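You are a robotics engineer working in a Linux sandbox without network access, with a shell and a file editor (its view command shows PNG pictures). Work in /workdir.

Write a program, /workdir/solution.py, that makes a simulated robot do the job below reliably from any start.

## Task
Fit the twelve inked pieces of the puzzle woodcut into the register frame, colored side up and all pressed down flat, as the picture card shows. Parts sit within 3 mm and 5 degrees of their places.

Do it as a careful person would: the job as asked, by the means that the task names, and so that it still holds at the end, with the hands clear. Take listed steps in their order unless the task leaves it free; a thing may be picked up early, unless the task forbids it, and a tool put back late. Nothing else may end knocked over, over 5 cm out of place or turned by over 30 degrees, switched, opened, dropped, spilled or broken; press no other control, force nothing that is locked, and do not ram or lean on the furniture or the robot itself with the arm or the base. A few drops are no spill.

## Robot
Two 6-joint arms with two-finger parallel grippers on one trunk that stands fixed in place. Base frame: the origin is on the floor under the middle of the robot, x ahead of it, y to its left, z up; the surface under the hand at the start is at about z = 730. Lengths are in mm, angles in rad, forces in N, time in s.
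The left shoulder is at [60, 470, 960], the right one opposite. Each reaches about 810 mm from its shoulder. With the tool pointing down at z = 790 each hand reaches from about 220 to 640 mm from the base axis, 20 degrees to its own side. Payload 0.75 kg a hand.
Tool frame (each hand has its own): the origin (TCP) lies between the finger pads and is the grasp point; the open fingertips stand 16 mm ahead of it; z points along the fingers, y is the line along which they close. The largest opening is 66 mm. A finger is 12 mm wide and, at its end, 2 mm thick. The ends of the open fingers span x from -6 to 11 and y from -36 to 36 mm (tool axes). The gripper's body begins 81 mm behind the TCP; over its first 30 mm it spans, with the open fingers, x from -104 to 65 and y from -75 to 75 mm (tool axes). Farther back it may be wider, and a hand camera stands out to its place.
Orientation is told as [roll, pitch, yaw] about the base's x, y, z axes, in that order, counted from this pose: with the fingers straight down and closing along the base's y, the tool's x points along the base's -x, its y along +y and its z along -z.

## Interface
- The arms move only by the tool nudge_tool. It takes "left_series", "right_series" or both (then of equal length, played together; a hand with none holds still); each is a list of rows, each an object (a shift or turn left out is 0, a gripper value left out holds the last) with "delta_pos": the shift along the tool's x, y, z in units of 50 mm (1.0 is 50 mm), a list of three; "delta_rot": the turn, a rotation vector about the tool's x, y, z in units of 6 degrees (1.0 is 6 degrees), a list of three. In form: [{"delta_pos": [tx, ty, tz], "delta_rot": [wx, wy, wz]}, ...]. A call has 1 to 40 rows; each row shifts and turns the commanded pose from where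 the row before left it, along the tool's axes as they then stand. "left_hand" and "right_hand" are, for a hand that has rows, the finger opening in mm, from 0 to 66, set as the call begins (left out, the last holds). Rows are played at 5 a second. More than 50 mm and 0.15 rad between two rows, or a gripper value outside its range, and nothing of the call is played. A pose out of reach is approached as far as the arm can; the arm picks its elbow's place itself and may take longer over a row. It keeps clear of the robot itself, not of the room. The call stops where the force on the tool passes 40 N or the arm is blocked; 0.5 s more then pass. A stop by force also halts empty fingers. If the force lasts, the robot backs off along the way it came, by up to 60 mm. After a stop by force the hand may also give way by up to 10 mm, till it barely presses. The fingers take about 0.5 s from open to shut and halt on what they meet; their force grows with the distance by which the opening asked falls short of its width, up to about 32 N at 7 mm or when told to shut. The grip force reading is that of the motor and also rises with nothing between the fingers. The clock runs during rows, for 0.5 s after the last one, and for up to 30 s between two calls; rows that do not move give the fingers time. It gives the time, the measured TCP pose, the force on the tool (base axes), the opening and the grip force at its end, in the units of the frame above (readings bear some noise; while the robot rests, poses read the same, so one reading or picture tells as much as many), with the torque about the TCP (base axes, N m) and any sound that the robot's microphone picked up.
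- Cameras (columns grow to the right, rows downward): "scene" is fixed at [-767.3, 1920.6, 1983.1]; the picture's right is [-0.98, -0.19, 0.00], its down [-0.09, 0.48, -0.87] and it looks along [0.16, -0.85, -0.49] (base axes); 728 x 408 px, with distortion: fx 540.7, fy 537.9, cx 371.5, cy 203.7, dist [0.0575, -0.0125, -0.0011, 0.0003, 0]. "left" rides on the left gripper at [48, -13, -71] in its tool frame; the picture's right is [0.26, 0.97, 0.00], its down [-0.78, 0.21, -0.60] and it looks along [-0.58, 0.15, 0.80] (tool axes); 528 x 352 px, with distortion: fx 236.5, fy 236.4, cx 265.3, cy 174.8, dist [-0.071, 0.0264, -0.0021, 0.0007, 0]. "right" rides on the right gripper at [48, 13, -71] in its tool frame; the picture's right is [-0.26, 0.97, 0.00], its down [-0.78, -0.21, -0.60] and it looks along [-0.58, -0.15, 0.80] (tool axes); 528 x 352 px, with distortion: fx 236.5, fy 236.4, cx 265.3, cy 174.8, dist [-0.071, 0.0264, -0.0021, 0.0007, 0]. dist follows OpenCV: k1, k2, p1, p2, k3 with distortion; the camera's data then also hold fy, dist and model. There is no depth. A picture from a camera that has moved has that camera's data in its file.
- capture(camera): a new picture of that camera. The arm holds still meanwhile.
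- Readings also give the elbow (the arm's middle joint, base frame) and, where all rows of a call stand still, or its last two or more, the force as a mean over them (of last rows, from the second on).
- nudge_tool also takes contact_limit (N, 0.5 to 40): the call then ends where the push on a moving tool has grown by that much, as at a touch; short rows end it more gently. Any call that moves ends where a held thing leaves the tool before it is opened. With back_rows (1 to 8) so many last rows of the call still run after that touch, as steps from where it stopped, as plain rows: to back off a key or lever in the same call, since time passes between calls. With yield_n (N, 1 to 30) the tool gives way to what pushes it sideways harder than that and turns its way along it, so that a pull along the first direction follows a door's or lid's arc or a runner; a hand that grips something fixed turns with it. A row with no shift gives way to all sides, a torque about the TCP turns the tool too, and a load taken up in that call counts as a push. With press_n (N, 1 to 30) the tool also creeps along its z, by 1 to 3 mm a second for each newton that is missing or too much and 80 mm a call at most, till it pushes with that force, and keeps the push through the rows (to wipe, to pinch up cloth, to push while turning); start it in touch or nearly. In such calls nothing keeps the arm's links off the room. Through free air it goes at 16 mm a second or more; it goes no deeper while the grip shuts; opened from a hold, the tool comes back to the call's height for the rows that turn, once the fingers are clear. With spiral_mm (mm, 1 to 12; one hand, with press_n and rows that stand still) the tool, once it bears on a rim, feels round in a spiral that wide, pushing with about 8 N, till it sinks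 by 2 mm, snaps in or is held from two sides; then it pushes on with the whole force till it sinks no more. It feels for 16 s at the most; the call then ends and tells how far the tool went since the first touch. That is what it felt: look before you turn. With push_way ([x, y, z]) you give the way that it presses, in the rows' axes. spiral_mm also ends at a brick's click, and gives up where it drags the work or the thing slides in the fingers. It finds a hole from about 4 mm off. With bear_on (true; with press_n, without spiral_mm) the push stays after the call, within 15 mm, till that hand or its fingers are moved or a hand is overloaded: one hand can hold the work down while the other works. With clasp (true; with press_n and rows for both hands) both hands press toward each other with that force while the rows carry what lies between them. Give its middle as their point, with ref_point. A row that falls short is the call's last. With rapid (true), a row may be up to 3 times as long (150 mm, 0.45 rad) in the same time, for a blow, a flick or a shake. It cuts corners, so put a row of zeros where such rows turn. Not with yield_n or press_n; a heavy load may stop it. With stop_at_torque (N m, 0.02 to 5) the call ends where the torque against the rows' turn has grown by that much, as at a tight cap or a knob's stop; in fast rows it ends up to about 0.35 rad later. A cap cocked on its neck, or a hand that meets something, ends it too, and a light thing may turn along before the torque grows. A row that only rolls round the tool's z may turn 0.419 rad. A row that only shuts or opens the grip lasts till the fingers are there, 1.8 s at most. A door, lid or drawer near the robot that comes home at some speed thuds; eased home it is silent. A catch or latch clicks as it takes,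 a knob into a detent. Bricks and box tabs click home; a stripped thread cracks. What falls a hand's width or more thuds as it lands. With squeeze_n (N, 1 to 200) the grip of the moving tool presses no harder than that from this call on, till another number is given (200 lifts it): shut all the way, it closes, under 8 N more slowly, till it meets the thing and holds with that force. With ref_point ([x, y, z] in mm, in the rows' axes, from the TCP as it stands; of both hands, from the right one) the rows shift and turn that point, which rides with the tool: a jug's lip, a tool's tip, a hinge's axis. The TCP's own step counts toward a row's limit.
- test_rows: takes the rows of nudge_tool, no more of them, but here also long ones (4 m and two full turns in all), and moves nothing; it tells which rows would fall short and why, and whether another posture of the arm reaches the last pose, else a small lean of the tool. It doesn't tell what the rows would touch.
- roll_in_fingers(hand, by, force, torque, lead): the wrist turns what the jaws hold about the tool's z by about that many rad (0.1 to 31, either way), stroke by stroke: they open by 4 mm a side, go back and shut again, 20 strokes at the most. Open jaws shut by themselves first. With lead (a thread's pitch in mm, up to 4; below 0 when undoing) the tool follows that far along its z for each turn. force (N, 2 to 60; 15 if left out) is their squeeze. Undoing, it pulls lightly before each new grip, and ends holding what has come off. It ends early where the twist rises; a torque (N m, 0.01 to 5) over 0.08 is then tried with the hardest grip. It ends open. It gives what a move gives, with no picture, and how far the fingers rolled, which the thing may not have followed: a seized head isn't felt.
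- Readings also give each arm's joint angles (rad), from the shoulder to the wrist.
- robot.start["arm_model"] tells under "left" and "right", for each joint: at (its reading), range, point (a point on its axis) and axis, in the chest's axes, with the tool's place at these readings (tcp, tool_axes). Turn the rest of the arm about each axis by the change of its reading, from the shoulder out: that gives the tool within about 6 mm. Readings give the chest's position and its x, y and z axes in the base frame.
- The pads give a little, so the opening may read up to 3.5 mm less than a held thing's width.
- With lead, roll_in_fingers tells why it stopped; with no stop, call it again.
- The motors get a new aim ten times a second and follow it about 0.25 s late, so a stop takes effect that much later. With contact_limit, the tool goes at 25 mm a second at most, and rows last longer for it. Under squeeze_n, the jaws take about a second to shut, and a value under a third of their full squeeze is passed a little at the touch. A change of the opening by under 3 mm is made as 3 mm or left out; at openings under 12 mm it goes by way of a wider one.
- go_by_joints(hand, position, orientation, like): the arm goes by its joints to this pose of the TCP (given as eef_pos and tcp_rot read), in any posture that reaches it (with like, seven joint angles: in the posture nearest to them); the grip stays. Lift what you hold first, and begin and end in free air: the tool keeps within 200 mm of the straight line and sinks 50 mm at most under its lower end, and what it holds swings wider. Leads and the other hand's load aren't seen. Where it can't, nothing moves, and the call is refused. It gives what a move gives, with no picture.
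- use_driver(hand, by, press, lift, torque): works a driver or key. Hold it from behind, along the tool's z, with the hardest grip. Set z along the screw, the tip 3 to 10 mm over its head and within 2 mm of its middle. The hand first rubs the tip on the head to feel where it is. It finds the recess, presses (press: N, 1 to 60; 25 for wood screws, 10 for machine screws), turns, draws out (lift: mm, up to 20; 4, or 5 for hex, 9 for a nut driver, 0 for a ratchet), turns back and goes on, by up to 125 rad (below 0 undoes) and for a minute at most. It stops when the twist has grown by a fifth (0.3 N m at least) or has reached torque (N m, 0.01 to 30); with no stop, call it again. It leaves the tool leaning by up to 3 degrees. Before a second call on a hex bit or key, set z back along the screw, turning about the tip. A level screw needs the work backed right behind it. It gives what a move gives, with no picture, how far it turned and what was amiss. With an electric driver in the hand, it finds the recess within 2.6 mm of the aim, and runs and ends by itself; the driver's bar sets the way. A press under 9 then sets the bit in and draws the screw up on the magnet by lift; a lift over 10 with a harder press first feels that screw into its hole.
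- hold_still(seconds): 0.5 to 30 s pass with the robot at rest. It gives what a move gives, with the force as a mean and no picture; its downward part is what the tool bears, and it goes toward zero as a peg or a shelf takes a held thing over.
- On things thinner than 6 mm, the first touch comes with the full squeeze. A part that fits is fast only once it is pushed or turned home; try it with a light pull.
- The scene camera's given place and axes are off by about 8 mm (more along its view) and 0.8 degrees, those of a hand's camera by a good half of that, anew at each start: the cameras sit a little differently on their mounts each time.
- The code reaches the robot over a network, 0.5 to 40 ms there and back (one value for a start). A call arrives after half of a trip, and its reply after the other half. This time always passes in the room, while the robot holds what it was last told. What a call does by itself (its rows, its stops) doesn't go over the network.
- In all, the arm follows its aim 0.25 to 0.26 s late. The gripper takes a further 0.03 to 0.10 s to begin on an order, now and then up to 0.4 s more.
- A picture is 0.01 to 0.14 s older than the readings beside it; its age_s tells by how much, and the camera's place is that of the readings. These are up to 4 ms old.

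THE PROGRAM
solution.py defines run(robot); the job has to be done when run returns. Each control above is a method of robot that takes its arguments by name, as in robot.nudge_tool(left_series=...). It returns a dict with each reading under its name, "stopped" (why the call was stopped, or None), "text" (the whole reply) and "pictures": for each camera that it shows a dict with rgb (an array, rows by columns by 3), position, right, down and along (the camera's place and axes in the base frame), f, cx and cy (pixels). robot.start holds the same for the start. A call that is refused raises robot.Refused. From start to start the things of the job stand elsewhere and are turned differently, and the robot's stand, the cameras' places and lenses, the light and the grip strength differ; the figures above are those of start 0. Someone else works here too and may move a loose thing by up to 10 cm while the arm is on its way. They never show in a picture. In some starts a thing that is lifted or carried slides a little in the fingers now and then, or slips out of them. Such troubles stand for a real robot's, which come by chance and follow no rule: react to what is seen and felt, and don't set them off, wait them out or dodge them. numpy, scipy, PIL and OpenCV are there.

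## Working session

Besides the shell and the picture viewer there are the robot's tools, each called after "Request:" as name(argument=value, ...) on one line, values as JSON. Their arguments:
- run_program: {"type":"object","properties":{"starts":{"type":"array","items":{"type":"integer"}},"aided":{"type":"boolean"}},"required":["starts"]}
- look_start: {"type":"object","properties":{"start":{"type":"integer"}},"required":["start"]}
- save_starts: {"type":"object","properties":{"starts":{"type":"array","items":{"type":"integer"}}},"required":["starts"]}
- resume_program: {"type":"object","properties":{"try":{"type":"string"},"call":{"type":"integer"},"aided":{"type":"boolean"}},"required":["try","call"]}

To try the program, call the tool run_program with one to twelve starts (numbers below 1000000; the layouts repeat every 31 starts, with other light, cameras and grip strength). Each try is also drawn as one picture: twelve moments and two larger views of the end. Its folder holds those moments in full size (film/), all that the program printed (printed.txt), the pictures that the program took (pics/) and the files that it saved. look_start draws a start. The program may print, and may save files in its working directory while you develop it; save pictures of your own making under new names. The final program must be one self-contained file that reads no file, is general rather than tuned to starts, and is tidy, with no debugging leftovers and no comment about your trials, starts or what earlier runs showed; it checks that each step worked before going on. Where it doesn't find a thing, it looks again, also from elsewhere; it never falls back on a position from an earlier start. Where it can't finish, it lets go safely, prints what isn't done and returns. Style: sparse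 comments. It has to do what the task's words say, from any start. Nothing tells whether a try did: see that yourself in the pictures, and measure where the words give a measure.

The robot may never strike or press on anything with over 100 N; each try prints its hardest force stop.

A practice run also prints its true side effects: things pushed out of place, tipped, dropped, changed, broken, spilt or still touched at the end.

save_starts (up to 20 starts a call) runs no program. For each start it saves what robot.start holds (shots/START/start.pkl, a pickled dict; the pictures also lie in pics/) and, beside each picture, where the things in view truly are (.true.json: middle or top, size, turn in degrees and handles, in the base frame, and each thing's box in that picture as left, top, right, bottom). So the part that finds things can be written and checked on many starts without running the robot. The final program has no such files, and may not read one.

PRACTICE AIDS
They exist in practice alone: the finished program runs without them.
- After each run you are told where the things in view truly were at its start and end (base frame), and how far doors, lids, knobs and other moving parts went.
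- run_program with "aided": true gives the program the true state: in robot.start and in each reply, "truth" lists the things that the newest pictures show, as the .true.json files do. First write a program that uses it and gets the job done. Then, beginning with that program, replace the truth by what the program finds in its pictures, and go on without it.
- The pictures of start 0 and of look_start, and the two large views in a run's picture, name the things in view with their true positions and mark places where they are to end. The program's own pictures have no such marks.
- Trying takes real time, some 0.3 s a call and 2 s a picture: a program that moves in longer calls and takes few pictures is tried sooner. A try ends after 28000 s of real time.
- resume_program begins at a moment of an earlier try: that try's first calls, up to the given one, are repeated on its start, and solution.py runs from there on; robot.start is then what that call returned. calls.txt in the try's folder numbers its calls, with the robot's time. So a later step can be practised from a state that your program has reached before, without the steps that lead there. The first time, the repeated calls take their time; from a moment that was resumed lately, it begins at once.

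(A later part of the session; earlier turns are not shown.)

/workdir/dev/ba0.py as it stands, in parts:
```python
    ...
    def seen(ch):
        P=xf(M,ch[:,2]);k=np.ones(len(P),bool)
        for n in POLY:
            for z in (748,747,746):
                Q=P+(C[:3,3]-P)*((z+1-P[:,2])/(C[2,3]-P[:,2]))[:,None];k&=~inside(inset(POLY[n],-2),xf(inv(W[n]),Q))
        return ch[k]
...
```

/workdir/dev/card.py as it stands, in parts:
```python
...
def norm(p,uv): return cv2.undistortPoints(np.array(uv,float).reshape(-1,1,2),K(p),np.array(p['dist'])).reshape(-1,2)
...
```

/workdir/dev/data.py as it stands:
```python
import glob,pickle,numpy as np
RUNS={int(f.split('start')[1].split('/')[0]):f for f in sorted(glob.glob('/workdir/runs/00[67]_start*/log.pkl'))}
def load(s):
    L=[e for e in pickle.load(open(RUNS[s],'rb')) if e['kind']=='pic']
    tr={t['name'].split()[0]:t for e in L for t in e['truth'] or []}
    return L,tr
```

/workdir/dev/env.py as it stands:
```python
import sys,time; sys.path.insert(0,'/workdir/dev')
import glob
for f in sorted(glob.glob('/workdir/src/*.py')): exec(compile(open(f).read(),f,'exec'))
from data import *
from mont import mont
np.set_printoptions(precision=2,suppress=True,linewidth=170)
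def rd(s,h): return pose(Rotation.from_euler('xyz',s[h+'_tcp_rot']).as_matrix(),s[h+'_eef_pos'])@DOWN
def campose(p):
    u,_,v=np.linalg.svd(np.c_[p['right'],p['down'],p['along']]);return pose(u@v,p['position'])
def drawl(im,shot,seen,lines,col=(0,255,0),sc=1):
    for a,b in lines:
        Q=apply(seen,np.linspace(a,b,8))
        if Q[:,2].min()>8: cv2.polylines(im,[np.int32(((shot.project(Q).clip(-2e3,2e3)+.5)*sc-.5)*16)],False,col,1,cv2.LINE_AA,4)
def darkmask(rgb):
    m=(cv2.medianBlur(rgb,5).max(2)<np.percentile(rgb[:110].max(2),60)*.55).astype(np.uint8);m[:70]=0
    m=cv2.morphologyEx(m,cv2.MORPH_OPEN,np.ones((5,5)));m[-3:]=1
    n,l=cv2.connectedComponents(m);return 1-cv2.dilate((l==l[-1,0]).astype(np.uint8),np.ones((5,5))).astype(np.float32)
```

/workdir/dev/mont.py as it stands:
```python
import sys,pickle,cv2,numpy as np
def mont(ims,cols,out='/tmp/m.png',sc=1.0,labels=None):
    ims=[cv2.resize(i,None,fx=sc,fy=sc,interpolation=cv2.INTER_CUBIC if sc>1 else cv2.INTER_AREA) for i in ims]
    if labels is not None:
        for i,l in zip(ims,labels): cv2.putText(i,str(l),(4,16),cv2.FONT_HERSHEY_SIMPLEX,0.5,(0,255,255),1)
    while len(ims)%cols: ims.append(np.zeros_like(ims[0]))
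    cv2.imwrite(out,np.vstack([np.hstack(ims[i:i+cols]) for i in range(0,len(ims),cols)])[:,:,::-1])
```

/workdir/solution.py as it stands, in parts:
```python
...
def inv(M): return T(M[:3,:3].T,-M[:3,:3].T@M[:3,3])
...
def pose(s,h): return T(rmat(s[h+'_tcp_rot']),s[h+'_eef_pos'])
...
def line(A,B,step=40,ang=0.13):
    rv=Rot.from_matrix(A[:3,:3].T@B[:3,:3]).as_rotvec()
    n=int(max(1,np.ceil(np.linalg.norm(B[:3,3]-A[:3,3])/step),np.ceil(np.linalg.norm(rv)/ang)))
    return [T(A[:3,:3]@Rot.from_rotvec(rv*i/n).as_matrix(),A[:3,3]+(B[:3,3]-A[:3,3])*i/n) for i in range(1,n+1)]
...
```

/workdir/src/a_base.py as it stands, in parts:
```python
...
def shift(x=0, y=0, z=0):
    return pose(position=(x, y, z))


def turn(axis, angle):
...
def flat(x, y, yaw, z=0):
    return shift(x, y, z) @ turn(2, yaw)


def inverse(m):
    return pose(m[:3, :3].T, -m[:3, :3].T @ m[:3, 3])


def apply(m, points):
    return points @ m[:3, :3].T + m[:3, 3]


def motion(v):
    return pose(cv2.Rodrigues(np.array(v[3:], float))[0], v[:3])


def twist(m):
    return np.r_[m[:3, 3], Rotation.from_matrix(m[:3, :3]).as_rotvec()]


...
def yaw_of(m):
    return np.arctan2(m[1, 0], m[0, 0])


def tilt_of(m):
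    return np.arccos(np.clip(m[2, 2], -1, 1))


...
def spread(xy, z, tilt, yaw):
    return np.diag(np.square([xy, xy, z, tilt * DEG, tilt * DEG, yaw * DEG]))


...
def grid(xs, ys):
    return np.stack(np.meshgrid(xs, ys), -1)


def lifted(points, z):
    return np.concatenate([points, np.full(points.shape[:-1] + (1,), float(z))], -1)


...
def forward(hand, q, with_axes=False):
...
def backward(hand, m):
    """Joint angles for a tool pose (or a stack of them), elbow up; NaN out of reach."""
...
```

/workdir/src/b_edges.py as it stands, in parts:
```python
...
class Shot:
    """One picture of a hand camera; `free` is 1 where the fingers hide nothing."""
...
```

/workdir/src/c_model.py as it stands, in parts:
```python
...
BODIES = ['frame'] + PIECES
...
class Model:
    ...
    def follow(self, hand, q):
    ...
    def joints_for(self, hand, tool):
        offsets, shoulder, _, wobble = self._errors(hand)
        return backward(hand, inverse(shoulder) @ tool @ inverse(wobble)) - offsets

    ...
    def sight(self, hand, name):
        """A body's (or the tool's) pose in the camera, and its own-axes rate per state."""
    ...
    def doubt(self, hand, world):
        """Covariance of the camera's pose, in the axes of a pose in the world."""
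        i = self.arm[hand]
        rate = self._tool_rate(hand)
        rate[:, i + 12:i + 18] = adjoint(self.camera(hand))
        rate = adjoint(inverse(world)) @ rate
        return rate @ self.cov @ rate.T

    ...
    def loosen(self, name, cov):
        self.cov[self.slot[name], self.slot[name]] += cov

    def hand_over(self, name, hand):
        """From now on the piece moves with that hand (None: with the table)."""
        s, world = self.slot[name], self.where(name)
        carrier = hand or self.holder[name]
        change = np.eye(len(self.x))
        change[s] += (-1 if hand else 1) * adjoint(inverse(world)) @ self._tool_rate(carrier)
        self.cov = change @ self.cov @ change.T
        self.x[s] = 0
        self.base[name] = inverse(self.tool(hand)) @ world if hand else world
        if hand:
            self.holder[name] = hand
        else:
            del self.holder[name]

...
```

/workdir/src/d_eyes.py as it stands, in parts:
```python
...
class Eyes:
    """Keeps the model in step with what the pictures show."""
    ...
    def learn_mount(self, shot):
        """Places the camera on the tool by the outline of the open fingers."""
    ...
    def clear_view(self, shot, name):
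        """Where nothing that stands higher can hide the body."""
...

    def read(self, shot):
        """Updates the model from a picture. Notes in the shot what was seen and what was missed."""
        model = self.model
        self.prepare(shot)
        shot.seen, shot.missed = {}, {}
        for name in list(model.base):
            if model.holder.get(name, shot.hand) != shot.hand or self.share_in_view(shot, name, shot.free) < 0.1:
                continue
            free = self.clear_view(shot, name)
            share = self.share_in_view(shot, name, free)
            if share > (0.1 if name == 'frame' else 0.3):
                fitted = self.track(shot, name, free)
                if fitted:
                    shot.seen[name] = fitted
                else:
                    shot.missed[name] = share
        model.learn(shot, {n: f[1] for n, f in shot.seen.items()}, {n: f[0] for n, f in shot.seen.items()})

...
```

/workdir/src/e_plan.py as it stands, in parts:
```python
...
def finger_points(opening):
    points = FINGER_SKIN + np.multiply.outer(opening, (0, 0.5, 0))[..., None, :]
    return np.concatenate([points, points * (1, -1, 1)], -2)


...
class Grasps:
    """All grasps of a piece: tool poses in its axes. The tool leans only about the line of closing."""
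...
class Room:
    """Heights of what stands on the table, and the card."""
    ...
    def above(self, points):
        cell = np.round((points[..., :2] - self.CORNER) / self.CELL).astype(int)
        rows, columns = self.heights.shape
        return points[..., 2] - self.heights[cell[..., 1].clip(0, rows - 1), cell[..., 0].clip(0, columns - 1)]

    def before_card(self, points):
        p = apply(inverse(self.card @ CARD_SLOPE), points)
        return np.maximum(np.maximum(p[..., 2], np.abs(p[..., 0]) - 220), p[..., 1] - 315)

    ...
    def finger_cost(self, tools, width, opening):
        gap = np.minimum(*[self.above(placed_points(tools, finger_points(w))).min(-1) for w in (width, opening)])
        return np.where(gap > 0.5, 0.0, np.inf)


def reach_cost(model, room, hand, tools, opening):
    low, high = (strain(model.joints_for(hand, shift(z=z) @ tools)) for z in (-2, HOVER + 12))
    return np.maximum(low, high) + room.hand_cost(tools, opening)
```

View /tmp/m.png

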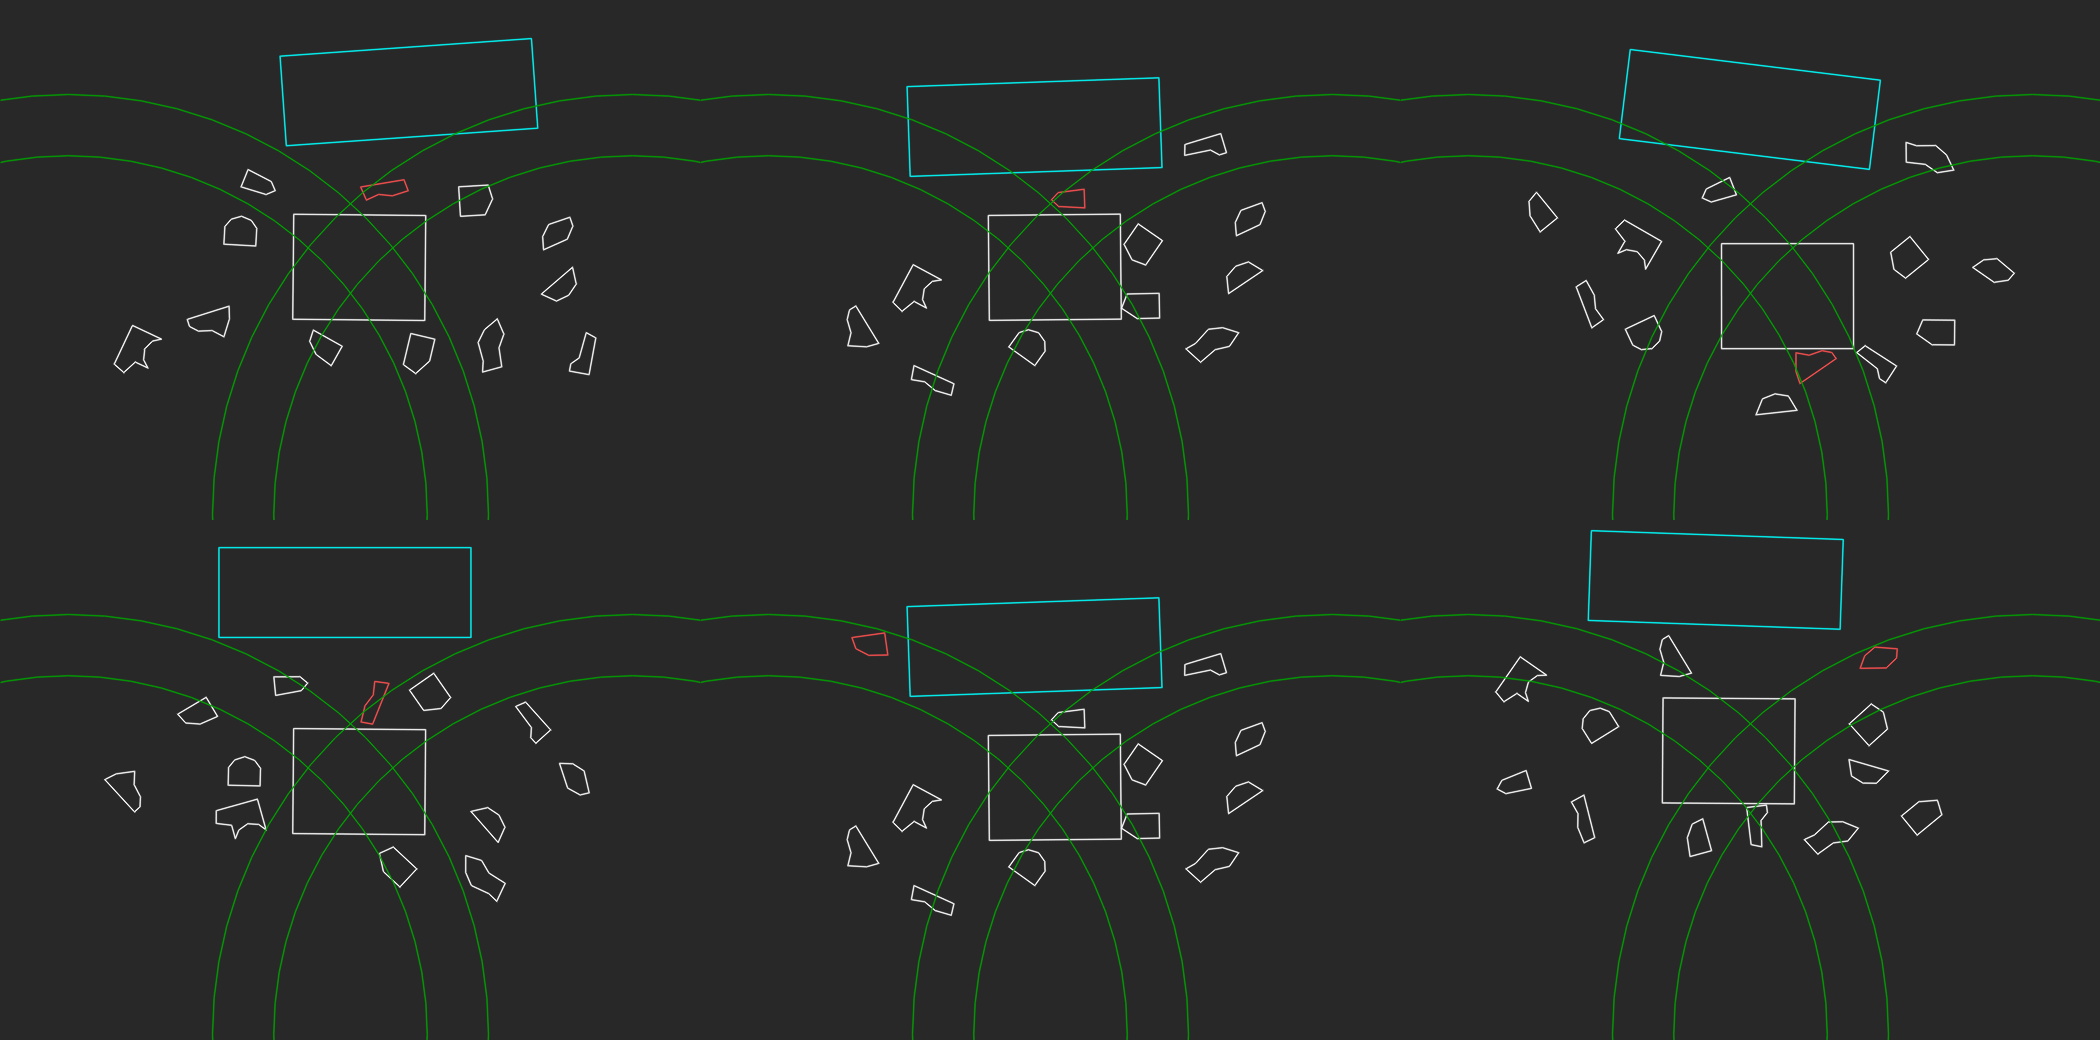

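```bash
cd /workdir; cat > src/f_arm.py <<'E'


# ---------------------------------------------------------------- moving

class Trouble(Exception):
    """A step did not work out."""


FRICTION = np.array([2.2, 12, 7.3, 2.4, 3.8, 3.0]) / 1000
SLIGHT = np.array([0.4, 0.4, 0.5, 1.0, 1.0, 2.0]) / 1000
FOLD = np.array([0, -0.55, 1, 0, -0.3, 0])
STILL = {'delta_pos': [0, 0, 0]}


def sag(hand, q):
    tool, screws = forward(hand, q, True)
    rise = (screws[:3].T + np.cross(screws[3:].T, apply(tool, np.array([0, 0, -110]))))[:, 2] / 1000
    elbow = 0.06 * np.cos(q[1]) + 0.3 * np.sin(q[1])
    return (np.array([0, 4 + 24.6 * elbow, 2, 0, 0, 0]) - np.array([0, 17, 24, 60, 46, 0]) * rise) / 1000


def rows_between(a, b):
    step = twist(inverse(a) @ b)
    count = int(max(np.linalg.norm(step[:3]) / 45, np.linalg.norm(step[3:]) / 0.14)) + 1
    poses = [motion(step * i / count) for i in range(count + 1)]
    steps = [twist(inverse(m) @ n) for m, n in zip(poses, poses[1:])]
    return [{'delta_pos': (s[:3] / 50).tolist(), 'delta_rot': (s[3:] / (6 * DEG)).tolist()} for s in steps]


class Arm:
    """Drives one arm, leading each joint by its sag and friction, which it learns as it goes."""

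    def __init__(self, robot, hand, model):
        self.robot, self.hand, self.model = robot, hand, model
        self.lead = np.c_[np.zeros(6), FRICTION]
        self.doubt = np.array([np.diag([2e-3, 0.15 * f + 5e-4]) ** 2 for f in FRICTION])
        self.note(robot.start)
        self.aim, self.opening = self.read, 66.0
        picture = robot.start['pictures'][hand]
        u, _, v = np.linalg.svd(np.c_[picture['right'], picture['down'], picture['along']])
        model.mount[hand] = inverse(self.read) @ pose(u @ v, picture['position'])

    def note(self, reply):
        rotation = Rotation.from_euler('xyz', reply[self.hand + '_tcp_rot']).as_matrix()
        self.read = pose(rotation, reply[self.hand + '_eef_pos']) @ DOWN
        self.width = reply[self.hand + '_grip_width']
        self.q = backward(self.hand, self.read)
        self.model.follow(self.hand, self.q)

    def tool(self):
        return self.model.tool(self.hand)

    def joints(self, tool):
        q = self.model.joints_for(self.hand, tool)
        if not np.all((q > LOWEST) & (q < HIGHEST)):
            raise Trouble('out of reach')
        return q

    def shoot(self):
        shot = Shot(self.robot.capture(camera=self.hand)['pictures'][self.hand], self.hand, self.width)
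        shot.q = self.q
        return shot

    def reset(self, q):
        """Goes to a posture by joints, which also makes the commanded pose known."""
        aim = forward(self.hand, q - sag(self.hand, q))
        angles = Rotation.from_matrix((aim @ DOWN)[:3, :3]).as_euler('xyz')
        self.note(self.robot.go_by_joints(hand=self.hand, position=aim[:3, 3].tolist(), orientation=angles.tolist(),
                                          like=np.insert(q, 2, 0).tolist()))
        self.aim = aim

    def send(self, rows):
        for i in range(0, len(rows), 40):
            reply = self.robot.nudge_tool(**{self.hand + '_series': rows[i:i + 40], self.hand + '_hand': self.opening})
            self.note(reply)
            if reply['stopped']:
                self.aim = None
                raise Trouble(reply['stopped'])

    def grip(self, opening):
        self.opening = float(opening)
        self.send([STILL] * 3)

    def play(self, path, free=True):
        """Follows a path of postures. Only moves in free air teach it anything."""
        start, last, way, rows = self.q, self.q, np.zeros(6), []
        for q in path:
            moves = np.abs(q - last) > SLIGHT
            way = np.where(moves, np.sign(q - last), way)
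            stops = [(last, 0.85)] if not rows else []
            last = np.where(moves, q, last)
            for posture, share in stops + [(last, 1)]:
                command = posture - sag(self.hand, posture) - self.lead[:, 0] + share * way * self.lead[:, 1]
                aim = forward(self.hand, np.clip(command, LOWEST + 0.003, HIGHEST - 0.003))
                rows += rows_between(self.aim, aim)
                self.aim = aim
        self.send(rows + [STILL])
        if free:
            self.learn(self.q - last, way, np.abs(last - start).max())

    def learn(self, error, way, moved):
        for j in range(6):
            self.doubt[j, 0, 0] += 3e-4 ** 2 + 2.5e-3 ** 2 * min(moved, 1)
            if way[j]:
                rate = np.array([1, -way[j]])
                gain = self.doubt[j] @ rate / (rate @ self.doubt[j] @ rate + (1.2e-3 + 2.5e-3 * min(moved, 1)) ** 2)
                self.lead[j] += gain * np.clip(error[j], -0.015, 0.015)
                self.doubt[j] -= np.outer(gain, rate @ self.doubt[j])

    def slide(self, tool, free=True, step=12.0):
        """Moves in a straight line."""
        here = self.tool()
        way = twist(inverse(here) @ tool)
        count = int(max(np.linalg.norm(way[:3]) / step, np.linalg.norm(way[3:]) / 0.1)) + 2
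        shares = np.sin(np.arange(1, count + 1) / count * np.pi / 2)
        self.play([self.joints(here @ motion(s * way)) for s in shares], free)

    def rise(self, by):
        self.slide(self.raised(by), False)

    def raised(self, by):
        """The tool's pose so much higher, drawn toward the shoulder if it has to be."""
        here = self.tool()
        back = (SHOULDER[self.hand] - here[:3, 3]) * (1, 1, 0)
        for share in (0, 0.01, 0.02, 0.04):
            tool = shift(*(share * back)) @ shift(z=by) @ here
            if np.isfinite(self.model.joints_for(self.hand, tool)).all():
                break
        return tool

    def error(self, tool):
        """Offset (mm, base axes) of the fingertips from where that pose has them, and the angle."""
        here = self.tool()
        return apply(here, TIP) - apply(tool, TIP), np.linalg.norm(twist(inverse(tool) @ here)[3:])

    def settle(self, tool, within, tries=4):
        for _ in range(tries):
            offset, angle = self.error(tool)
            if max(np.linalg.norm(offset[:2]), abs(offset[2]) / 1.5, angle * 60) < within:
                return
            self.slide(tool)

    def travel(self, tool, room, points, height):
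        """Goes to a pose by joints, with these points of the tool that high over the table and clear of the card."""
        hand, model = self.hand, self.model

        def lowest(m):
            return apply(m, points)[:, 2].min() - TABLE

        if lowest(self.tool()) < height - 8:
            self.rise(height - lowest(self.tool()))
        start, goal = self.q, self.joints(tool)
        first, last = lowest(self.tool()), lowest(tool)
        span = np.linalg.norm(tool[:3, 3] - self.tool()[:3, 3])
        count = int(max(span / 26, np.abs(goal - start).max() / 0.1)) + 3
        for fold in (0, 0.15, 0.3, 0.5, 0.75, 1.0):
            path, gaps = [], []
            for share in (1 - np.cos(np.arange(1, count + 1) / count * np.pi)) / 2:
                bow = np.sin(share * np.pi)
                q = start + share * (goal - start) + fold * bow * FOLD
                level = max(first + share * (last - first), min(first, last) + min(span / 8, 10) * bow)
                for _ in range(4):
                    m = model.tool(hand, q)
                    lack = max(level - lowest(m), (TABLE + 45 - apply(m, BODY)[:, 2].min()) - 30 * (1 - bow))
                    q[1] -= lack / np.linalg.norm((m[:3, 3] - SHOULDER[hand])[:2])
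                path.append(q)
                gaps.append(room.before_card(apply(model.tool(hand, q), np.r_[points, BODY])).min())
            if np.all(gaps >= np.minimum(25, np.linspace(gaps[0], gaps[-1], count) - 2)):
                return self.play(path[:-1] + [goal])
        raise Trouble('no way past the card')
E
cat > src/g_job.py <<'E'


# ---------------------------------------------------------------- the job

ORDER = ['grey', 'blue', 'teal', 'green', 'brown', 'orange', 'yellow', 'purple', 'black', 'white', 'red', 'pink']
CARRY, CRUISE = 40.0, 55.0
FOOT = {n: lifted(OUTLINE[n], 0) for n in PIECES}


def view(hand, x, y, lean):
    rotation = turn(2, -0.26 * SIDE[hand]) @ turn(1, -lean * DEG) @ DOWN
    return shift(x, y, 1040) @ rotation @ shift(-48, 13 * SIDE[hand], 71)


SWEEP = [(270, -14), (300, 2), (340, 16), (390, 28)]
SURVEY = {h: [view(h, x, a, lean) for x, lean in SWEEP] + [view(h, x, b, lean) for x, lean in SWEEP[::-1]]
          for h, a, b in (('left', 170, 430), ('right', -360, -100))}
PARK = {h: shift(300, 430 * SIDE[h], 960) @ DOWN for h in HANDS}


class Job:
    def __init__(self, robot):
        self.robot, self.eyes = robot, Eyes()
        self.model = self.eyes.model
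        self.arms = {h: Arm(robot, h, self.model) for h in HANDS}
        self.grasps = {n: Grasps(n) for n in PIECES}
        self.busy = None

    # -- looking

    def look(self, arm):
        shot = arm.shoot()
        self.eyes.read(shot)
        return shot

    def survey(self):
        for hand in ('right', 'left'):
            self.arms[hand].reset(backward(hand, SURVEY[hand][0]))
        shots = []
        for hand, arm in self.arms.items():
            mounts = 0
            for i, tool in enumerate(SURVEY[hand]):
                goal = backward(hand, tool)
                arm.opening = 0.0 if i else 66.0
                arm.play(np.linspace(arm.q, goal, 3 + int(np.abs(goal - arm.q).max() / 0.1))[1:])
                if i in (0, 7) or (i in (1, 6) and not mounts):
                    if arm.width < 60:
                        arm.grip(66)
                    mounts += self.eyes.learn_mount(arm.shoot())
                if arm.width > 3:
                    arm.grip(0)
                shots.append(arm.shoot())
        self.eyes.survey(shots)
        self.busy = self.arms['right']

    def use(self, hand):
        """The arm to work with; the other one is parked first."""
        arm = self.arms[hand]
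        if self.busy not in (None, arm):
            self.go(self.busy, PARK[self.busy.hand])
        self.busy = arm
        return arm

    def go(self, arm, tool):
        room, held = Room(self.eyes), [n for n, h in self.model.holder.items() if h == arm.hand]
        if held:
            arm.travel(tool, room, apply(inverse(arm.tool()) @ self.model.where(held[0]), FOOT[held[0]]), CARRY)
        else:
            arm.travel(tool, room, finger_points(max(arm.width, arm.opening)), CRUISE)

    # -- planning

    def home(self, name):
        return self.model.where('frame') @ shift(*HOME[name], FLOOR)

    def offset(self, name):
        return inverse(self.home(name)) @ self.model.where(name)

    def inside(self, name):
        if name not in self.model.base or name in self.model.holder:
            return False
        m = self.offset(name)
        return np.hypot(*m[:2, 3]) < 8 and abs(yaw_of(m)) < 12 * DEG and abs(m[2, 3]) < 1.5 and tilt_of(m) < 2 * DEG

    def costs(self, name, room, where, picking):
        grasps = self.grasps[name]
        tools = where @ grasps.tool
        cost = np.array([reach_cost(self.model, room, h, tools, grasps.opening) for h in HANDS])
        return cost + room.finger_cost(tools, grasps.width, grasps.opening) if picking else 1.5 * cost

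    def stages(self, name, room):
        """Level poses on free table near the frame."""
        frame = self.model.where('frame')
        spots = grid(np.arange(-170, 131, 20), np.arange(-320, 321, 20)).reshape(-1, 2) + frame[:2, 3]
        free = cv2.distanceTransform(np.uint8(room.heights < TABLE + 1), cv2.DIST_L2, 5)
        cells = np.int32(spots - room.CORNER)
        gap = np.minimum(free[cells[:, 1], cells[:, 0]], room.before_card(lifted(spots, TABLE)) - 10)
        spots = spots[gap > np.linalg.norm(OUTLINE[name], axis=1).max() + 12]
        return np.array([flat(*s, yaw, TABLE) for s in spots for yaw in np.arange(0, 360, 30) * DEG]).reshape(-1, 4, 4)

    def plan(self, name):
        """Gives (hand, grasp, pose to set the piece down for a new grasp or None), or None if it can't be pinched."""
        grasps, room, where = self.grasps[name], Room(self.eyes, name), self.model.where(name)
        pick, place = self.costs(name, room, where, True), self.costs(name, room, self.home(name), False)
        if not np.isfinite(pick).any():
            return None
        direct = pick + place + grasps.cost
        h, g = np.unravel_index(direct.argmin(), direct.shape)
        best = (direct[h, g], HANDS[h], g, None)
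        first, second = 0.5 * (pick + grasps.cost), place + grasps.cost
        if best[0] > second.min() + first.min() + 4:
            stages = self.stages(name, room)

            def leg(cost):
                options = [(h, g) for h in (0, 1) for g in np.argsort(cost[h])[:10]]
                return options, np.array([cost[h, g] + reach_cost(
                    self.model, room, HANDS[h], stages @ grasps.tool[g], grasps.opening[g]) for h, g in options])

            if len(stages):
                (options, there), (_, on) = leg(first), leg(second)
                detour = sum(np.linalg.norm(stages[:, :2, 3] - m[:2, 3], axis=1) for m in (where, self.home(name)))
                total = there.min(0) + on.min(0) + detour / 500 + 3
                s = total.argmin()
                h, g = options[there[:, s].argmin()]
                best = min(best, (total[s], HANDS[h], g, stages[s]), key=lambda option: option[0])
        return best[1:] if np.isfinite(best[0]) else None

    def entry(self, name):
        """The pose over the piece's place with the most room around it, and that room."""
        cell, half = 0.1, np.abs(OUTLINE[name]).max(0) + 14
        back = inverse(self.home(name))

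        def corners(where, outline):
            return [np.int32((apply(back @ where, lifted(outline, 0))[:, :2] + half) / cell * 16)]

        free = np.zeros(np.int32(2 * half[::-1] / cell), np.uint8)
        cv2.fillPoly(free, corners(self.model.where('frame'), INNER), 1, shift=4)
        for other in PIECES:
            if self.inside(other):
                cv2.fillPoly(free, corners(self.model.where(other), OUTLINE[other]), 0, shift=4)
        gaps = cell * (cv2.distanceTransform(free, cv2.DIST_L2, 5) - cv2.distanceTransform(1 - free, cv2.DIST_L2, 5))
        moves, points = grid(*[np.arange(-6, 6.1, 0.25)] * 2).reshape(-1, 2), lifted(rim(OUTLINE[name], 1.2), 0)
        best = []
        for yaw in np.arange(-4, 4.1, 0.5) * DEG:
            cells = np.int32((apply(turn(2, yaw), points)[:, :2] + moves[:, None] + half) / cell + 0.5)
            gap = gaps[cells[..., 1], cells[..., 0]].min(1)
            score = np.minimum(gap, 3.2) - 0.12 * np.linalg.norm(moves, axis=1) - 0.1 * abs(yaw) / DEG
            best.append((score.max(), gap[score.argmax()], *moves[score.argmax()], yaw))
        _, gap, x, y, yaw = max(best)
        return self.home(name) @ flat(x, y, yaw), gap

    # -- handling

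    def tool_for(self, arm, name, where):
        return where @ inverse(self.model.where(name)) @ arm.tool()

    def check_hold(self, arm, name):
        self.model.loosen(name, spread(0.3, 0.3, 0.7, 0.5))
        shot = self.look(arm)
        if name not in shot.seen and not self.eyes.refit(shot, name, spread(3, 2.5, 7, 6)):
            raise Trouble('lost sight of the piece in the hand')

    def pick(self, arm, name, g):
        model, grasps = self.model, self.grasps[name]
        arm.opening = float(grasps.opening[g])
        self.go(arm, shift(z=HOVER + 12) @ model.where(name) @ grasps.tool[g])
        model.loosen(name, spread(1, 0, 0, 1))
        if name not in self.look(arm).seen:
            raise Trouble('not seen')
        tool = model.where(name) @ grasps.tool[g]
        arm.slide(shift(z=11) @ tool)
        arm.settle(shift(z=11) @ tool, 1.5)
        arm.slide(tool)
        arm.settle(tool, 0.9, 3)
        if np.linalg.norm(arm.error(tool)[0]) > 2.5:
            raise Trouble('the fingers did not get down')
        arm.grip(0)
        if not -6 < arm.width - grasps.width[g] < 4:
            raise Trouble('the grip is wrong')
        model.hand_over(name, arm.hand)
        model.loosen(name, spread(1.2, 0.5, 1.5, 3))
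        arm.rise(CARRY - (model.where(name)[2, 3] - TABLE))
        self.check_hold(arm, name)

    def release(self, arm, name, z):
        model = self.model
        model.hand_over(name, None)
        where = model.where(name)
        model.base[name] = flat(*where[:2, 3], yaw_of(where), z)
        model.loosen(name, spread(0.8, 0.6, 1, 1.2))
        arm.grip(min(arm.width + 12, 66))
        arm.rise(HOVER + 6)
        return self.look(arm)

    def set_down(self, arm, name, where):
        self.go(arm, self.tool_for(arm, name, shift(z=CARRY) @ where))
        self.check_hold(arm, name)
        arm.slide(self.tool_for(arm, name, shift(z=6) @ where))
        arm.slide(self.tool_for(arm, name, shift(z=0.5) @ where), False)
        if name in self.release(arm, name, TABLE).seen:
            self.model.rest(name, TABLE)

    def insert(self, arm, name):
        model = self.model
        self.go(arm, self.tool_for(arm, name, shift(z=CARRY - FLOOR) @ self.home(name)))
        self.check_hold(arm, name)
        placed = [n for n in PIECES if self.inside(n)]
        level = THICK if placed else RAIL - FLOOR
        for attempt in range(4):
            arm.slide(self.tool_for(arm, name, shift(z=level + 3.5) @ self.entry(name)[0]))
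            self.check_hold(arm, name)
            entry, gap = self.entry(name)
            arm.settle(self.tool_for(arm, name, shift(z=level + 2.5) @ entry), np.clip(gap / 3, 0.4, 1), 5)
            tool = self.tool_for(arm, name, entry)
            fingers = apply(tool, np.concatenate([finger_points(arm.width + w) for w in (0, 6, 13)]))
            lowest = max(0.7, 1.3 - Room(self.eyes, margin=4).above(fingers).min())
            for z in sorted({max(level - 4, lowest), lowest}, reverse=True):
                arm.slide(shift(z=z) @ tool, False, 4)
                if arm.error(shift(z=z) @ tool)[0][2] > 2.5:
                    break
            for other in placed:
                model.loosen(other, spread(0.3, 0, 0, 0.3))
            self.check_hold(arm, name)
            if apply(self.offset(name), FOOT[name])[:, 2].max() < max(lowest + 2.5, RAIL - FLOOR - 1):
                break
            arm.rise(7)
        else:
            raise Trouble('it does not go in')
        pack = np.clip((HOME[name] - HOME[ORDER[-1]]) / 12, -1.3, 1.3)
        arm.slide(self.tool_for(arm, name, self.home(name) @ shift(*pack, lowest)), False, 2)
        for other in placed:
            model.loosen(other, spread(0.5, 0, 0, 0.5))
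        if name in self.release(arm, name, TABLE + FLOOR).seen and self.inside(name):
            model.rest(name, TABLE + FLOOR)

    def handle(self, name):
        plan = self.plan(name)
        if plan is None:
            raise Trouble('no grasp')
        hand, g, stage = plan
        arm = self.use(hand)
        self.pick(arm, name, g)
        if stage is None:
            self.insert(arm, name)
        else:
            self.set_down(arm, name, stage)

    def work(self):
        self.survey()
        for name in ORDER:
            for _ in range(3):
                if not self.inside(name):
                    self.handle(name)
        self.go(self.busy, PARK[self.busy.hand])


def run(robot):
    Job(robot).work()
E
python - <<'E'
s=open('/workdir/src/c_model.py').read()
s=s.replace('''    def hand_over(self''','''    def rest(self, name, z):
        """Takes it as known that the piece lies level, with its foot at that height."""
        where, rows = self.where(name), self.slot[name].start + np.array([2, 3, 4])
        off = twist(inverse(where) @ flat(*where[:2, 3], yaw_of(where), z))[2:5]
        gain = self.cov[:, rows] @ np.linalg.inv(self.cov[np.ix_(rows, rows)] + spread(0, 0.1, 0.1, 0)[2:5, 2:5])
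        self.x += gain @ off
        self.cov -= gain @ self.cov[rows]

    def hand_over(self''')
open('/workdir/src/c_model.py','w').write(s)
s=open('/workdir/src/d_eyes.py').read()
s=s.replace('''    def read(self, shot):''','''    def refit(self, shot, name, cov):
        """Tries many poses around the expected one, for a piece that has slid or tipped."""
        model, free = self.model, self.clear_view(shot, name)
        expected, best = model.sight(shot.hand, name)[0], (0.72, None)
        top = shift(z=THICK)
        for step in np.random.default_rng(0).normal(size=(40, 6)) * np.sqrt(np.diag(cov)):
            guess = expected @ top @ motion(step) @ inverse(top)
            fitted = fit(shot, name, guess, cov, free, expected, (9, 6, 4, 3, 2))
            quality = self.quality(shot, name, fitted, free)
            if quality > best[0] and fitted[1].visible > 0.3 * fitted[1].total:
                best = quality, fitted
            if best[0] > 0.92:
                break
        if best[1] is None:
            return False
        model.base[name] = model.base[name] @ motion(model.x[model.slot[name]]) @ inverse(expected) @ best[1][0]
        model.x[model.slot[name]] = 0
        model.loosen(name, cov)
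        model.learn(shot, {name: best[1][1]}, {name: best[1][0]})
        shot.seen[name] = best[1]
        return True

    def read(self, shot):''')
open('/workdir/src/d_eyes.py','w').write(s)
E
cat > dev/hook.py <<'E'


# ---- development hooks (not in the final file)
import pickle, time, traceback, copy
np.set_printoptions(precision=1, suppress=True, linewidth=170)
LOG = []; TRUTH = {}; DEV = dict(pics=0, calls=0, clock=0)
class Tap:
    def __init__(s, r): s.r = r; s.start = r.start; s.Refused = r.Refused
    def __getattr__(s, k):
        f = getattr(s.r, k)
        def g(**a):
            out = f(**a); DEV['calls'] += 1
            DEV['clock'] = out.get('clock', DEV['clock'])
            DEV['truth'] = {t['name'].split()[0]: t for t in out.get('truth') or []}
            if k == 'capture': DEV['pic'] = out['pictures'][a['camera']]; DEV['pics'] += 1; TRUTH.update(DEV['truth'])
            else:
                DEV['reply'] = {x: y for x, y in out.items() if x not in ('truth', 'pictures')}
                if out['stopped'] or 'reach' in out['text']: say('!!', out['stopped'], [l for l in out['text'].split('\n') if 'reach' in l])
            return out
        return g
def say(*a):
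    with open('notes.txt', 'a') as f: print(f"[{DEV['calls']} p{DEV['pics']} {DEV['clock']:.0f}s]", *a, file=f)
def wrap_method(cls, name, after=None, before=None):
    f = getattr(cls, name)
    def g(self, *a, **k):
        pre = before(self, *a, **k) if before else None
        out = f(self, *a, **k)
        if after: after(self, out, pre, *a, **k)
        return out
    setattr(cls, name, g)
def six(m): return np.r_[m[:3, 3], twist(m)[3:] / DEG]
def _shot(arm, shot, pre):
    p = dict(DEV['pic']); p['rgb'] = cv2.imencode('.png', p['rgb'], [cv2.IMWRITE_PNG_COMPRESSION, 1])[1]
    m = arm.model
    LOG.append(dict(kind='pic', n=DEV['pics'], call=DEV['calls'], h=arm.hand, pic=p, q=arm.q, width=arm.width, truth=DEV['truth'],
                    model=dict(x=m.x.copy(), cov=m.cov.astype(np.float32), q=dict(m.q), base=dict(m.base), holder=dict(m.holder), mount=m.mount),
                    grey=dict(DEV['job'].eyes.grey), card=DEV['job'].eyes.card))
wrap_method(Arm, 'shoot', _shot)
def _play(arm, out, pre, path, free=True):
    LOG.append(dict(kind='play', call=DEV['calls'], h=arm.hand, start=pre[0], lead=pre[1], path=np.array(path), free=free, aim=arm.aim, q=arm.q, s=DEV['reply']))
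wrap_method(Arm, 'play', _play, lambda arm, *a, **k: (arm.q, arm.lead.copy()))
wrap_method(Arm, 'slide', lambda arm, out, pre, tool, free=True, *a: say('    slide', free, 'by', tool[:3, 3] - pre, 'err', arm.error(tool)[0], round(arm.error(tool)[1] / DEG, 2), 'F', DEV['reply'][arm.hand + '_ft_force']), lambda arm, *a, **k: arm.tool()[:3, 3])
wrap_method(Arm, 'travel', lambda arm, out, pre, tool, *a: say('    travel err', arm.error(tool)[0], 'q', arm.q.round(2).tolist()))
wrap_method(Arm, 'grip', lambda arm, out, pre, o: say('    grip', round(o, 1), '->', arm.width, DEV['reply'][arm.hand + '_grip_force']))
def _look(job, shot, pre, arm):
    LOG[-1 if LOG[-1]['kind'] == 'pic' else -2]['after'] = {n: job.model.where(n) for n in job.model.base}
    say('  look', arm.hand, 'seen', ' '.join(shot.seen), '| missed', {n: round(float(v), 2) for n, v in shot.missed.items()})
wrap_method(Job, 'look', _look)
def tr(n):
    t = DEV['truth'].get(n)
    return '' if not t else f"true {np.array(t['centre'])} yaw {t['yaw']} tilt {t.get('tilt')}"
def _hold(job, out, pre, arm, name, *a):
    m = job.model
    say('  hold', name, 'change', six(inverse(pre) @ m.where(name)), 'off home', six(job.offset(name)), tr(name))
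wrap_method(Job, 'check_hold', _hold, lambda job, arm, name, *a: job.model.where(name))
wrap_method(Eyes, 'refit', lambda e, out, pre, shot, name, *a: say('  refit', name, out))
wrap_method(Job, 'entry', lambda job, out, pre, name: say('  entry', six(inverse(job.home(name)) @ out[0]), 'gap', round(float(out[1]), 2)))
def _plan(job, out, pre, name):
    if out is None: return say('PLAN', name, None)
    h, g, st = out[:3]; G = job.grasps[name]
    say('PLAN', name, h, 'g', g, 'cost', G.cost[g].round(1), 'w', G.width[g].round(1), 'lean', round(LEANS[g % len(LEANS)] / DEG), 'at', job.model.where(name)[:3, 3], 'stage', None if st is None else st[:2, 3])
wrap_method(Job, 'plan', _plan)
wrap_method(Job, 'release', lambda job, out, pre, arm, name, *a: say('  released', name, 'off home', six(job.offset(name)) if name in job.model.base else None, tr(name)))
wrap_method(Job, 'survey', lambda job, *a: say('survey: missing', [n for n in BODIES if n not in job.model.base]))
_init = Job.__init__
def _job_init(self, robot): DEV['job'] = self; _init(self, robot)
Job.__init__ = _job_init
_run = run
def run(robot):
    t0 = time.process_time()
    try:
        _run(Tap(robot))
    except Exception:
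        print(traceback.format_exc()[-700:]); say(traceback.format_exc())
    job = DEV['job']
    if 'frame' in job.model.base:
        for n in PIECES:
            if n in job.model.base: say('end', n, six(job.offset(n)))
    print('clock', DEV['clock'], 'calls', DEV['calls'], 'pics', DEV['pics'], 'cpu', round(time.process_time() - t0))
    pickle.dump(LOG, open('log.pkl', 'wb'))
E
cat > dev/build.sh <<'E'
#!/bin/bash
# usage: build.sh [final | extra hook files...]
cd /workdir
if [ "$1" = final ]; then cat src/*.py > solution.py; else cat src/*.py dev/hook.py "$@" > solution.py; fi
python -m py_compile solution.py && wc -l solution.py; rm -rf __pycache__
E
chmod +x dev/build.sh; dev/build.sh; python -c "
import pickle;s=pickle.load(open('/workdir/shots/1/start.pkl','rb'));print(s.keys());print({k:(v if k!='rgb' else 0) for k,v in s['pictures']['left'].items()}); print(s['left_eef_pos'],s['left_tcp_rot'])"
```

```text
1510 solution.py
dict_keys(['stopped', 'text', 'clock', 'left_eef_pos', 'left_tcp_rot', 'left_ft_force', 'left_ft_torque', 'left_grip_width', 'left_grip_force', 'left_joint angles', 'left_elbow', 'right_eef_pos', 'right_tcp_rot', 'right_ft_force', 'right_ft_torque', 'right_grip_width', 'right_grip_force', 'right_joint angles', 'right_elbow', 'chest position', 'chest axes', 'pictures', 'arm_model'])
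{'position': array([ 356. ,  576. , 1034.7]), 'right': array([-0.2579,  0.9661,  0.0023]), 'down': array([0.7927, 0.2103, 0.5723]), 'along': array([ 0.5523,  0.1494, -0.8201]), 'f': 236.5, 'cx': 265.3, 'cy': 174.8, 'fy': 236.4, 'dist': array([-0.071 ,  0.0264, -0.0021,  0.0007,  0.    ]), 'model': 'radial', 'age_s': 0.053, 'rgb': 0}
[400.9, 588.6, 961.6] [-0.007, 0.03, 0.002]
```

Request:
run_program(starts=[3], aided=true)

```text
start 3: the program ran to its end; ended at 70 s after 52 calls; force stops 0; side effects: pz rock is still touched; picture: runs/008_start3/film.png
truly, at the start (base frame, mm): grey woodcut piece middle [473.0, 137.0, 739.0], turned -139.0 degrees; blue woodcut piece middle [337.0, 325.0, 739.0], turned 87.0 degrees; teal woodcut piece middle [560.0, -59.0, 739.0], turned 159.0 degrees; green woodcut piece middle [376.0, -310.0, 739.0], turned -168.0 degrees; brown woodcut piece middle [405.0, -228.0, 739.0], turned 7.0 degrees; yellow woodcut piece middle [355.0, 172.0, 739.0], turned 80.0 degrees; white woodcut piece middle [433.0, -155.0, 739.0], turned 73.0 degrees; pink woodcut piece middle [490.0, -333.0, 739.0], turned -71.0 degrees; red woodcut piece middle [564.0, 93.0, 739.0], turned -168.0 degrees; black woodcut piece middle [309.0, -128.0, 739.0], turned 169.0 degrees; purple woodcut piece middle [248.0, 48.0, 739.0], turned -65.0 degrees; orange woodcut piece middle [466.0, 309.0, 739.0], turned -149.0 degrees; picture card middle [779.0, -55.0, 863.0], turned -96.0 degrees
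truly, at the end (base frame, mm): grey woodcut piece middle [471.0, 139.0, 773.0], turned -139.0 degrees; blue woodcut piece middle [337.0, 325.0, 739.0], turned 87.0 degrees; teal woodcut piece middle [560.0, -59.0, 739.0], turned 159.0 degrees; green woodcut piece middle [376.0, -310.0, 739.0], turned -168.0 degrees; brown woodcut piece middle [405.0, -228.0, 739.0], turned 7.0 degrees; yellow woodcut piece middle [355.0, 172.0, 739.0], turned 80.0 degrees; white woodcut piece middle [433.0, -155.0, 739.0], turned 73.0 degrees; pink woodcut piece middle [490.0, -333.0, 739.0], turned -71.0 degrees; red woodcut piece middle [564.0, 93.0, 739.0], turned -168.0 degrees; black woodcut piece middle [309.0, -128.0, 739.0], turned 169.0 degrees; purple woodcut piece middle [248.0, 48.0, 739.0], turned -65.0 degrees; orange woodcut piece middle [466.0, 309.0, 739.0], turned -149.0 degrees; picture card middle [779.0, -55.0, 863.0], turned -96.0 degrees; scrap tray middle [350.0, 510.0, 745.0], turned -90.0 degrees
st recent call last):
  File "solution.py", line 1502, in run
    _run(Tap(robot))
    ~~~~^^^^^^^^^^^^
  File "solution.py", line 1430, in run
    Job(robot).work()
    ~~~~~~~~~~~~~~~^^
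  File "solution.py", line 1425, in work
    self.handle(name)
    ~~~~~~~~~~~^^^^^^
  File "solution.py", line 1414, in handle
    self.pick(arm, name, g)
    ~~~~~~~~~^^^^^^^^^^^^^^
  File "solution.py", line 1355, in pick
    self.check_hold(arm, name)
    ~~~~~~~~~~~~~~~^^^^^^^^^^^
  File "solution.py", line 1457, in g
    out = f(self, *a, **k)
  File "solution.py", line 1333, in check_hold
    raise Trouble('lost sight of the piece in the hand')
<run_path>.Trouble: lost sight of the piece in the hand

clock 70.4 calls 52 pics 22 cpu 17
```

```bash
cd /workdir; cat runs/008_start3/notes.txt | head -30; cat > dev/show.py <<'E'
from env import *
import os
def log(run): return pickle.load(open(glob.glob(f'/workdir/runs/{run}*/log.pkl')[0],'rb'))
def revive(e):
    p=dict(e['pic']);p['rgb']=cv2.imdecode(p['rgb'],1);sh=Shot(p,e['h'],e['width']);sh.q=e['q']
    ey=Eyes();m=ey.model
    for k,v in e['model'].items(): setattr(m,k,dict(v) if isinstance(v,dict) else v.astype(float))
    ey.grey=dict(e['grey']);ey.card=e['card'];ey.table={h:np.zeros((3000,3)) for h in HANDS}
    return ey,sh
def draw(e,sc=1,prior=True):
    ey,sh=revive(e);m=ey.model;im=cv2.resize(np.uint8(sh.rgb),None,fx=sc,fy=sc,interpolation=cv2.INTER_CUBIC)
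    if prior and ey.grey:
        for n in m.base: drawl(im,sh,m.sight(sh.hand,n)[0],LINES[n],(255,0,255),sc)
        ey.read(sh)
        for n,f in sh.seen.items(): drawl(im,sh,m.sight(sh.hand,n)[0],LINES[n],(0,255,0),sc)
    return im
if __name__=='__main__':
    P={e['n']:e for e in log(sys.argv[1]) if e['kind']=='pic'};ns=[int(a) for a in sys.argv[2:]];sc=float(os.environ.get('SC',1))
    mont([draw(P[n],sc,not os.environ.get('RAW')) for n in ns],min(len(ns),int(os.environ.get('COLS',3))),labels=ns)
E
cd dev; SC=1.5 python show.py 008_start3 21 22
```

```text
[5 p1 8s]     grip 0 -> 0.0 25.1
[20 p8 22s]     grip 66 -> 65.9 0.0
[22 p9 24s]     grip 0 -> 0.0 24.3
[26 p11 26s]     grip 0 -> 0.0 22.8
[41 p18 40s]     grip 66 -> 65.9 0.1
[43 p19 42s]     grip 0 -> 0.0 24.5
[44 p20 42s] survey: missing []
[44 p20 42s] PLAN grey left g 9 cost 0.6 w 34.7 lean 0 at [466.7 137.6 730. ] stage None
[45 p20 60s]     travel err [-0.4 -0.8  1.9] q [0.18, -0.33, 2.25, -0.04, 1.2, 0.12]
[46 p20 64s]     travel err [ 0.5 -0.   2.1] q [0.68, 0.78, 1.23, -0.03, 1.09, 1.35]
[47 p21 64s]   look left seen frame yellow grey red | missed {}
[48 p21 66s]     slide True by [ -0.5   0.6 -35.1] err [ 0.5 -0.8  0.5] 0.6 F [0.2, 0.8, 1.7]
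[49 p21 67s]     slide True by [ -0.5   0.8 -11.5] err [-0.1  0.1 -0.3] 0.15 F [-0.4, -0.1, 1.8]
[50 p21 68s]     grip 0 -> 33.6 33.1
[51 p21 70s]     slide False by [ 0.  0. 40.] err [-1.9  1.9 -5.4] 0.79 F [1.0, 0.1, -4.2]
[52 p22 70s]   look left seen frame yellow red | missed {'grey': 0.66}
[52 p22 70s]   refit grey False
[52 p22 70s] Traceback (most recent call last):
  File "solution.py", line 1502, in run
    _run(Tap(robot))
    ~~~~^^^^^^^^^^^^
  File "solution.py", line 1430, in run
    Job(robot).work()
    ~~~~~~~~~~~~~~~^^
  File "solution.py", line 1425, in work
    self.handle(name)
    ~~~~~~~~~~~^^^^^^
  File "solution.py", line 1414, in handle
    self.pick(arm, name, g)
    ~~~~~~~~~^^^^^^^^^^^^^^
```

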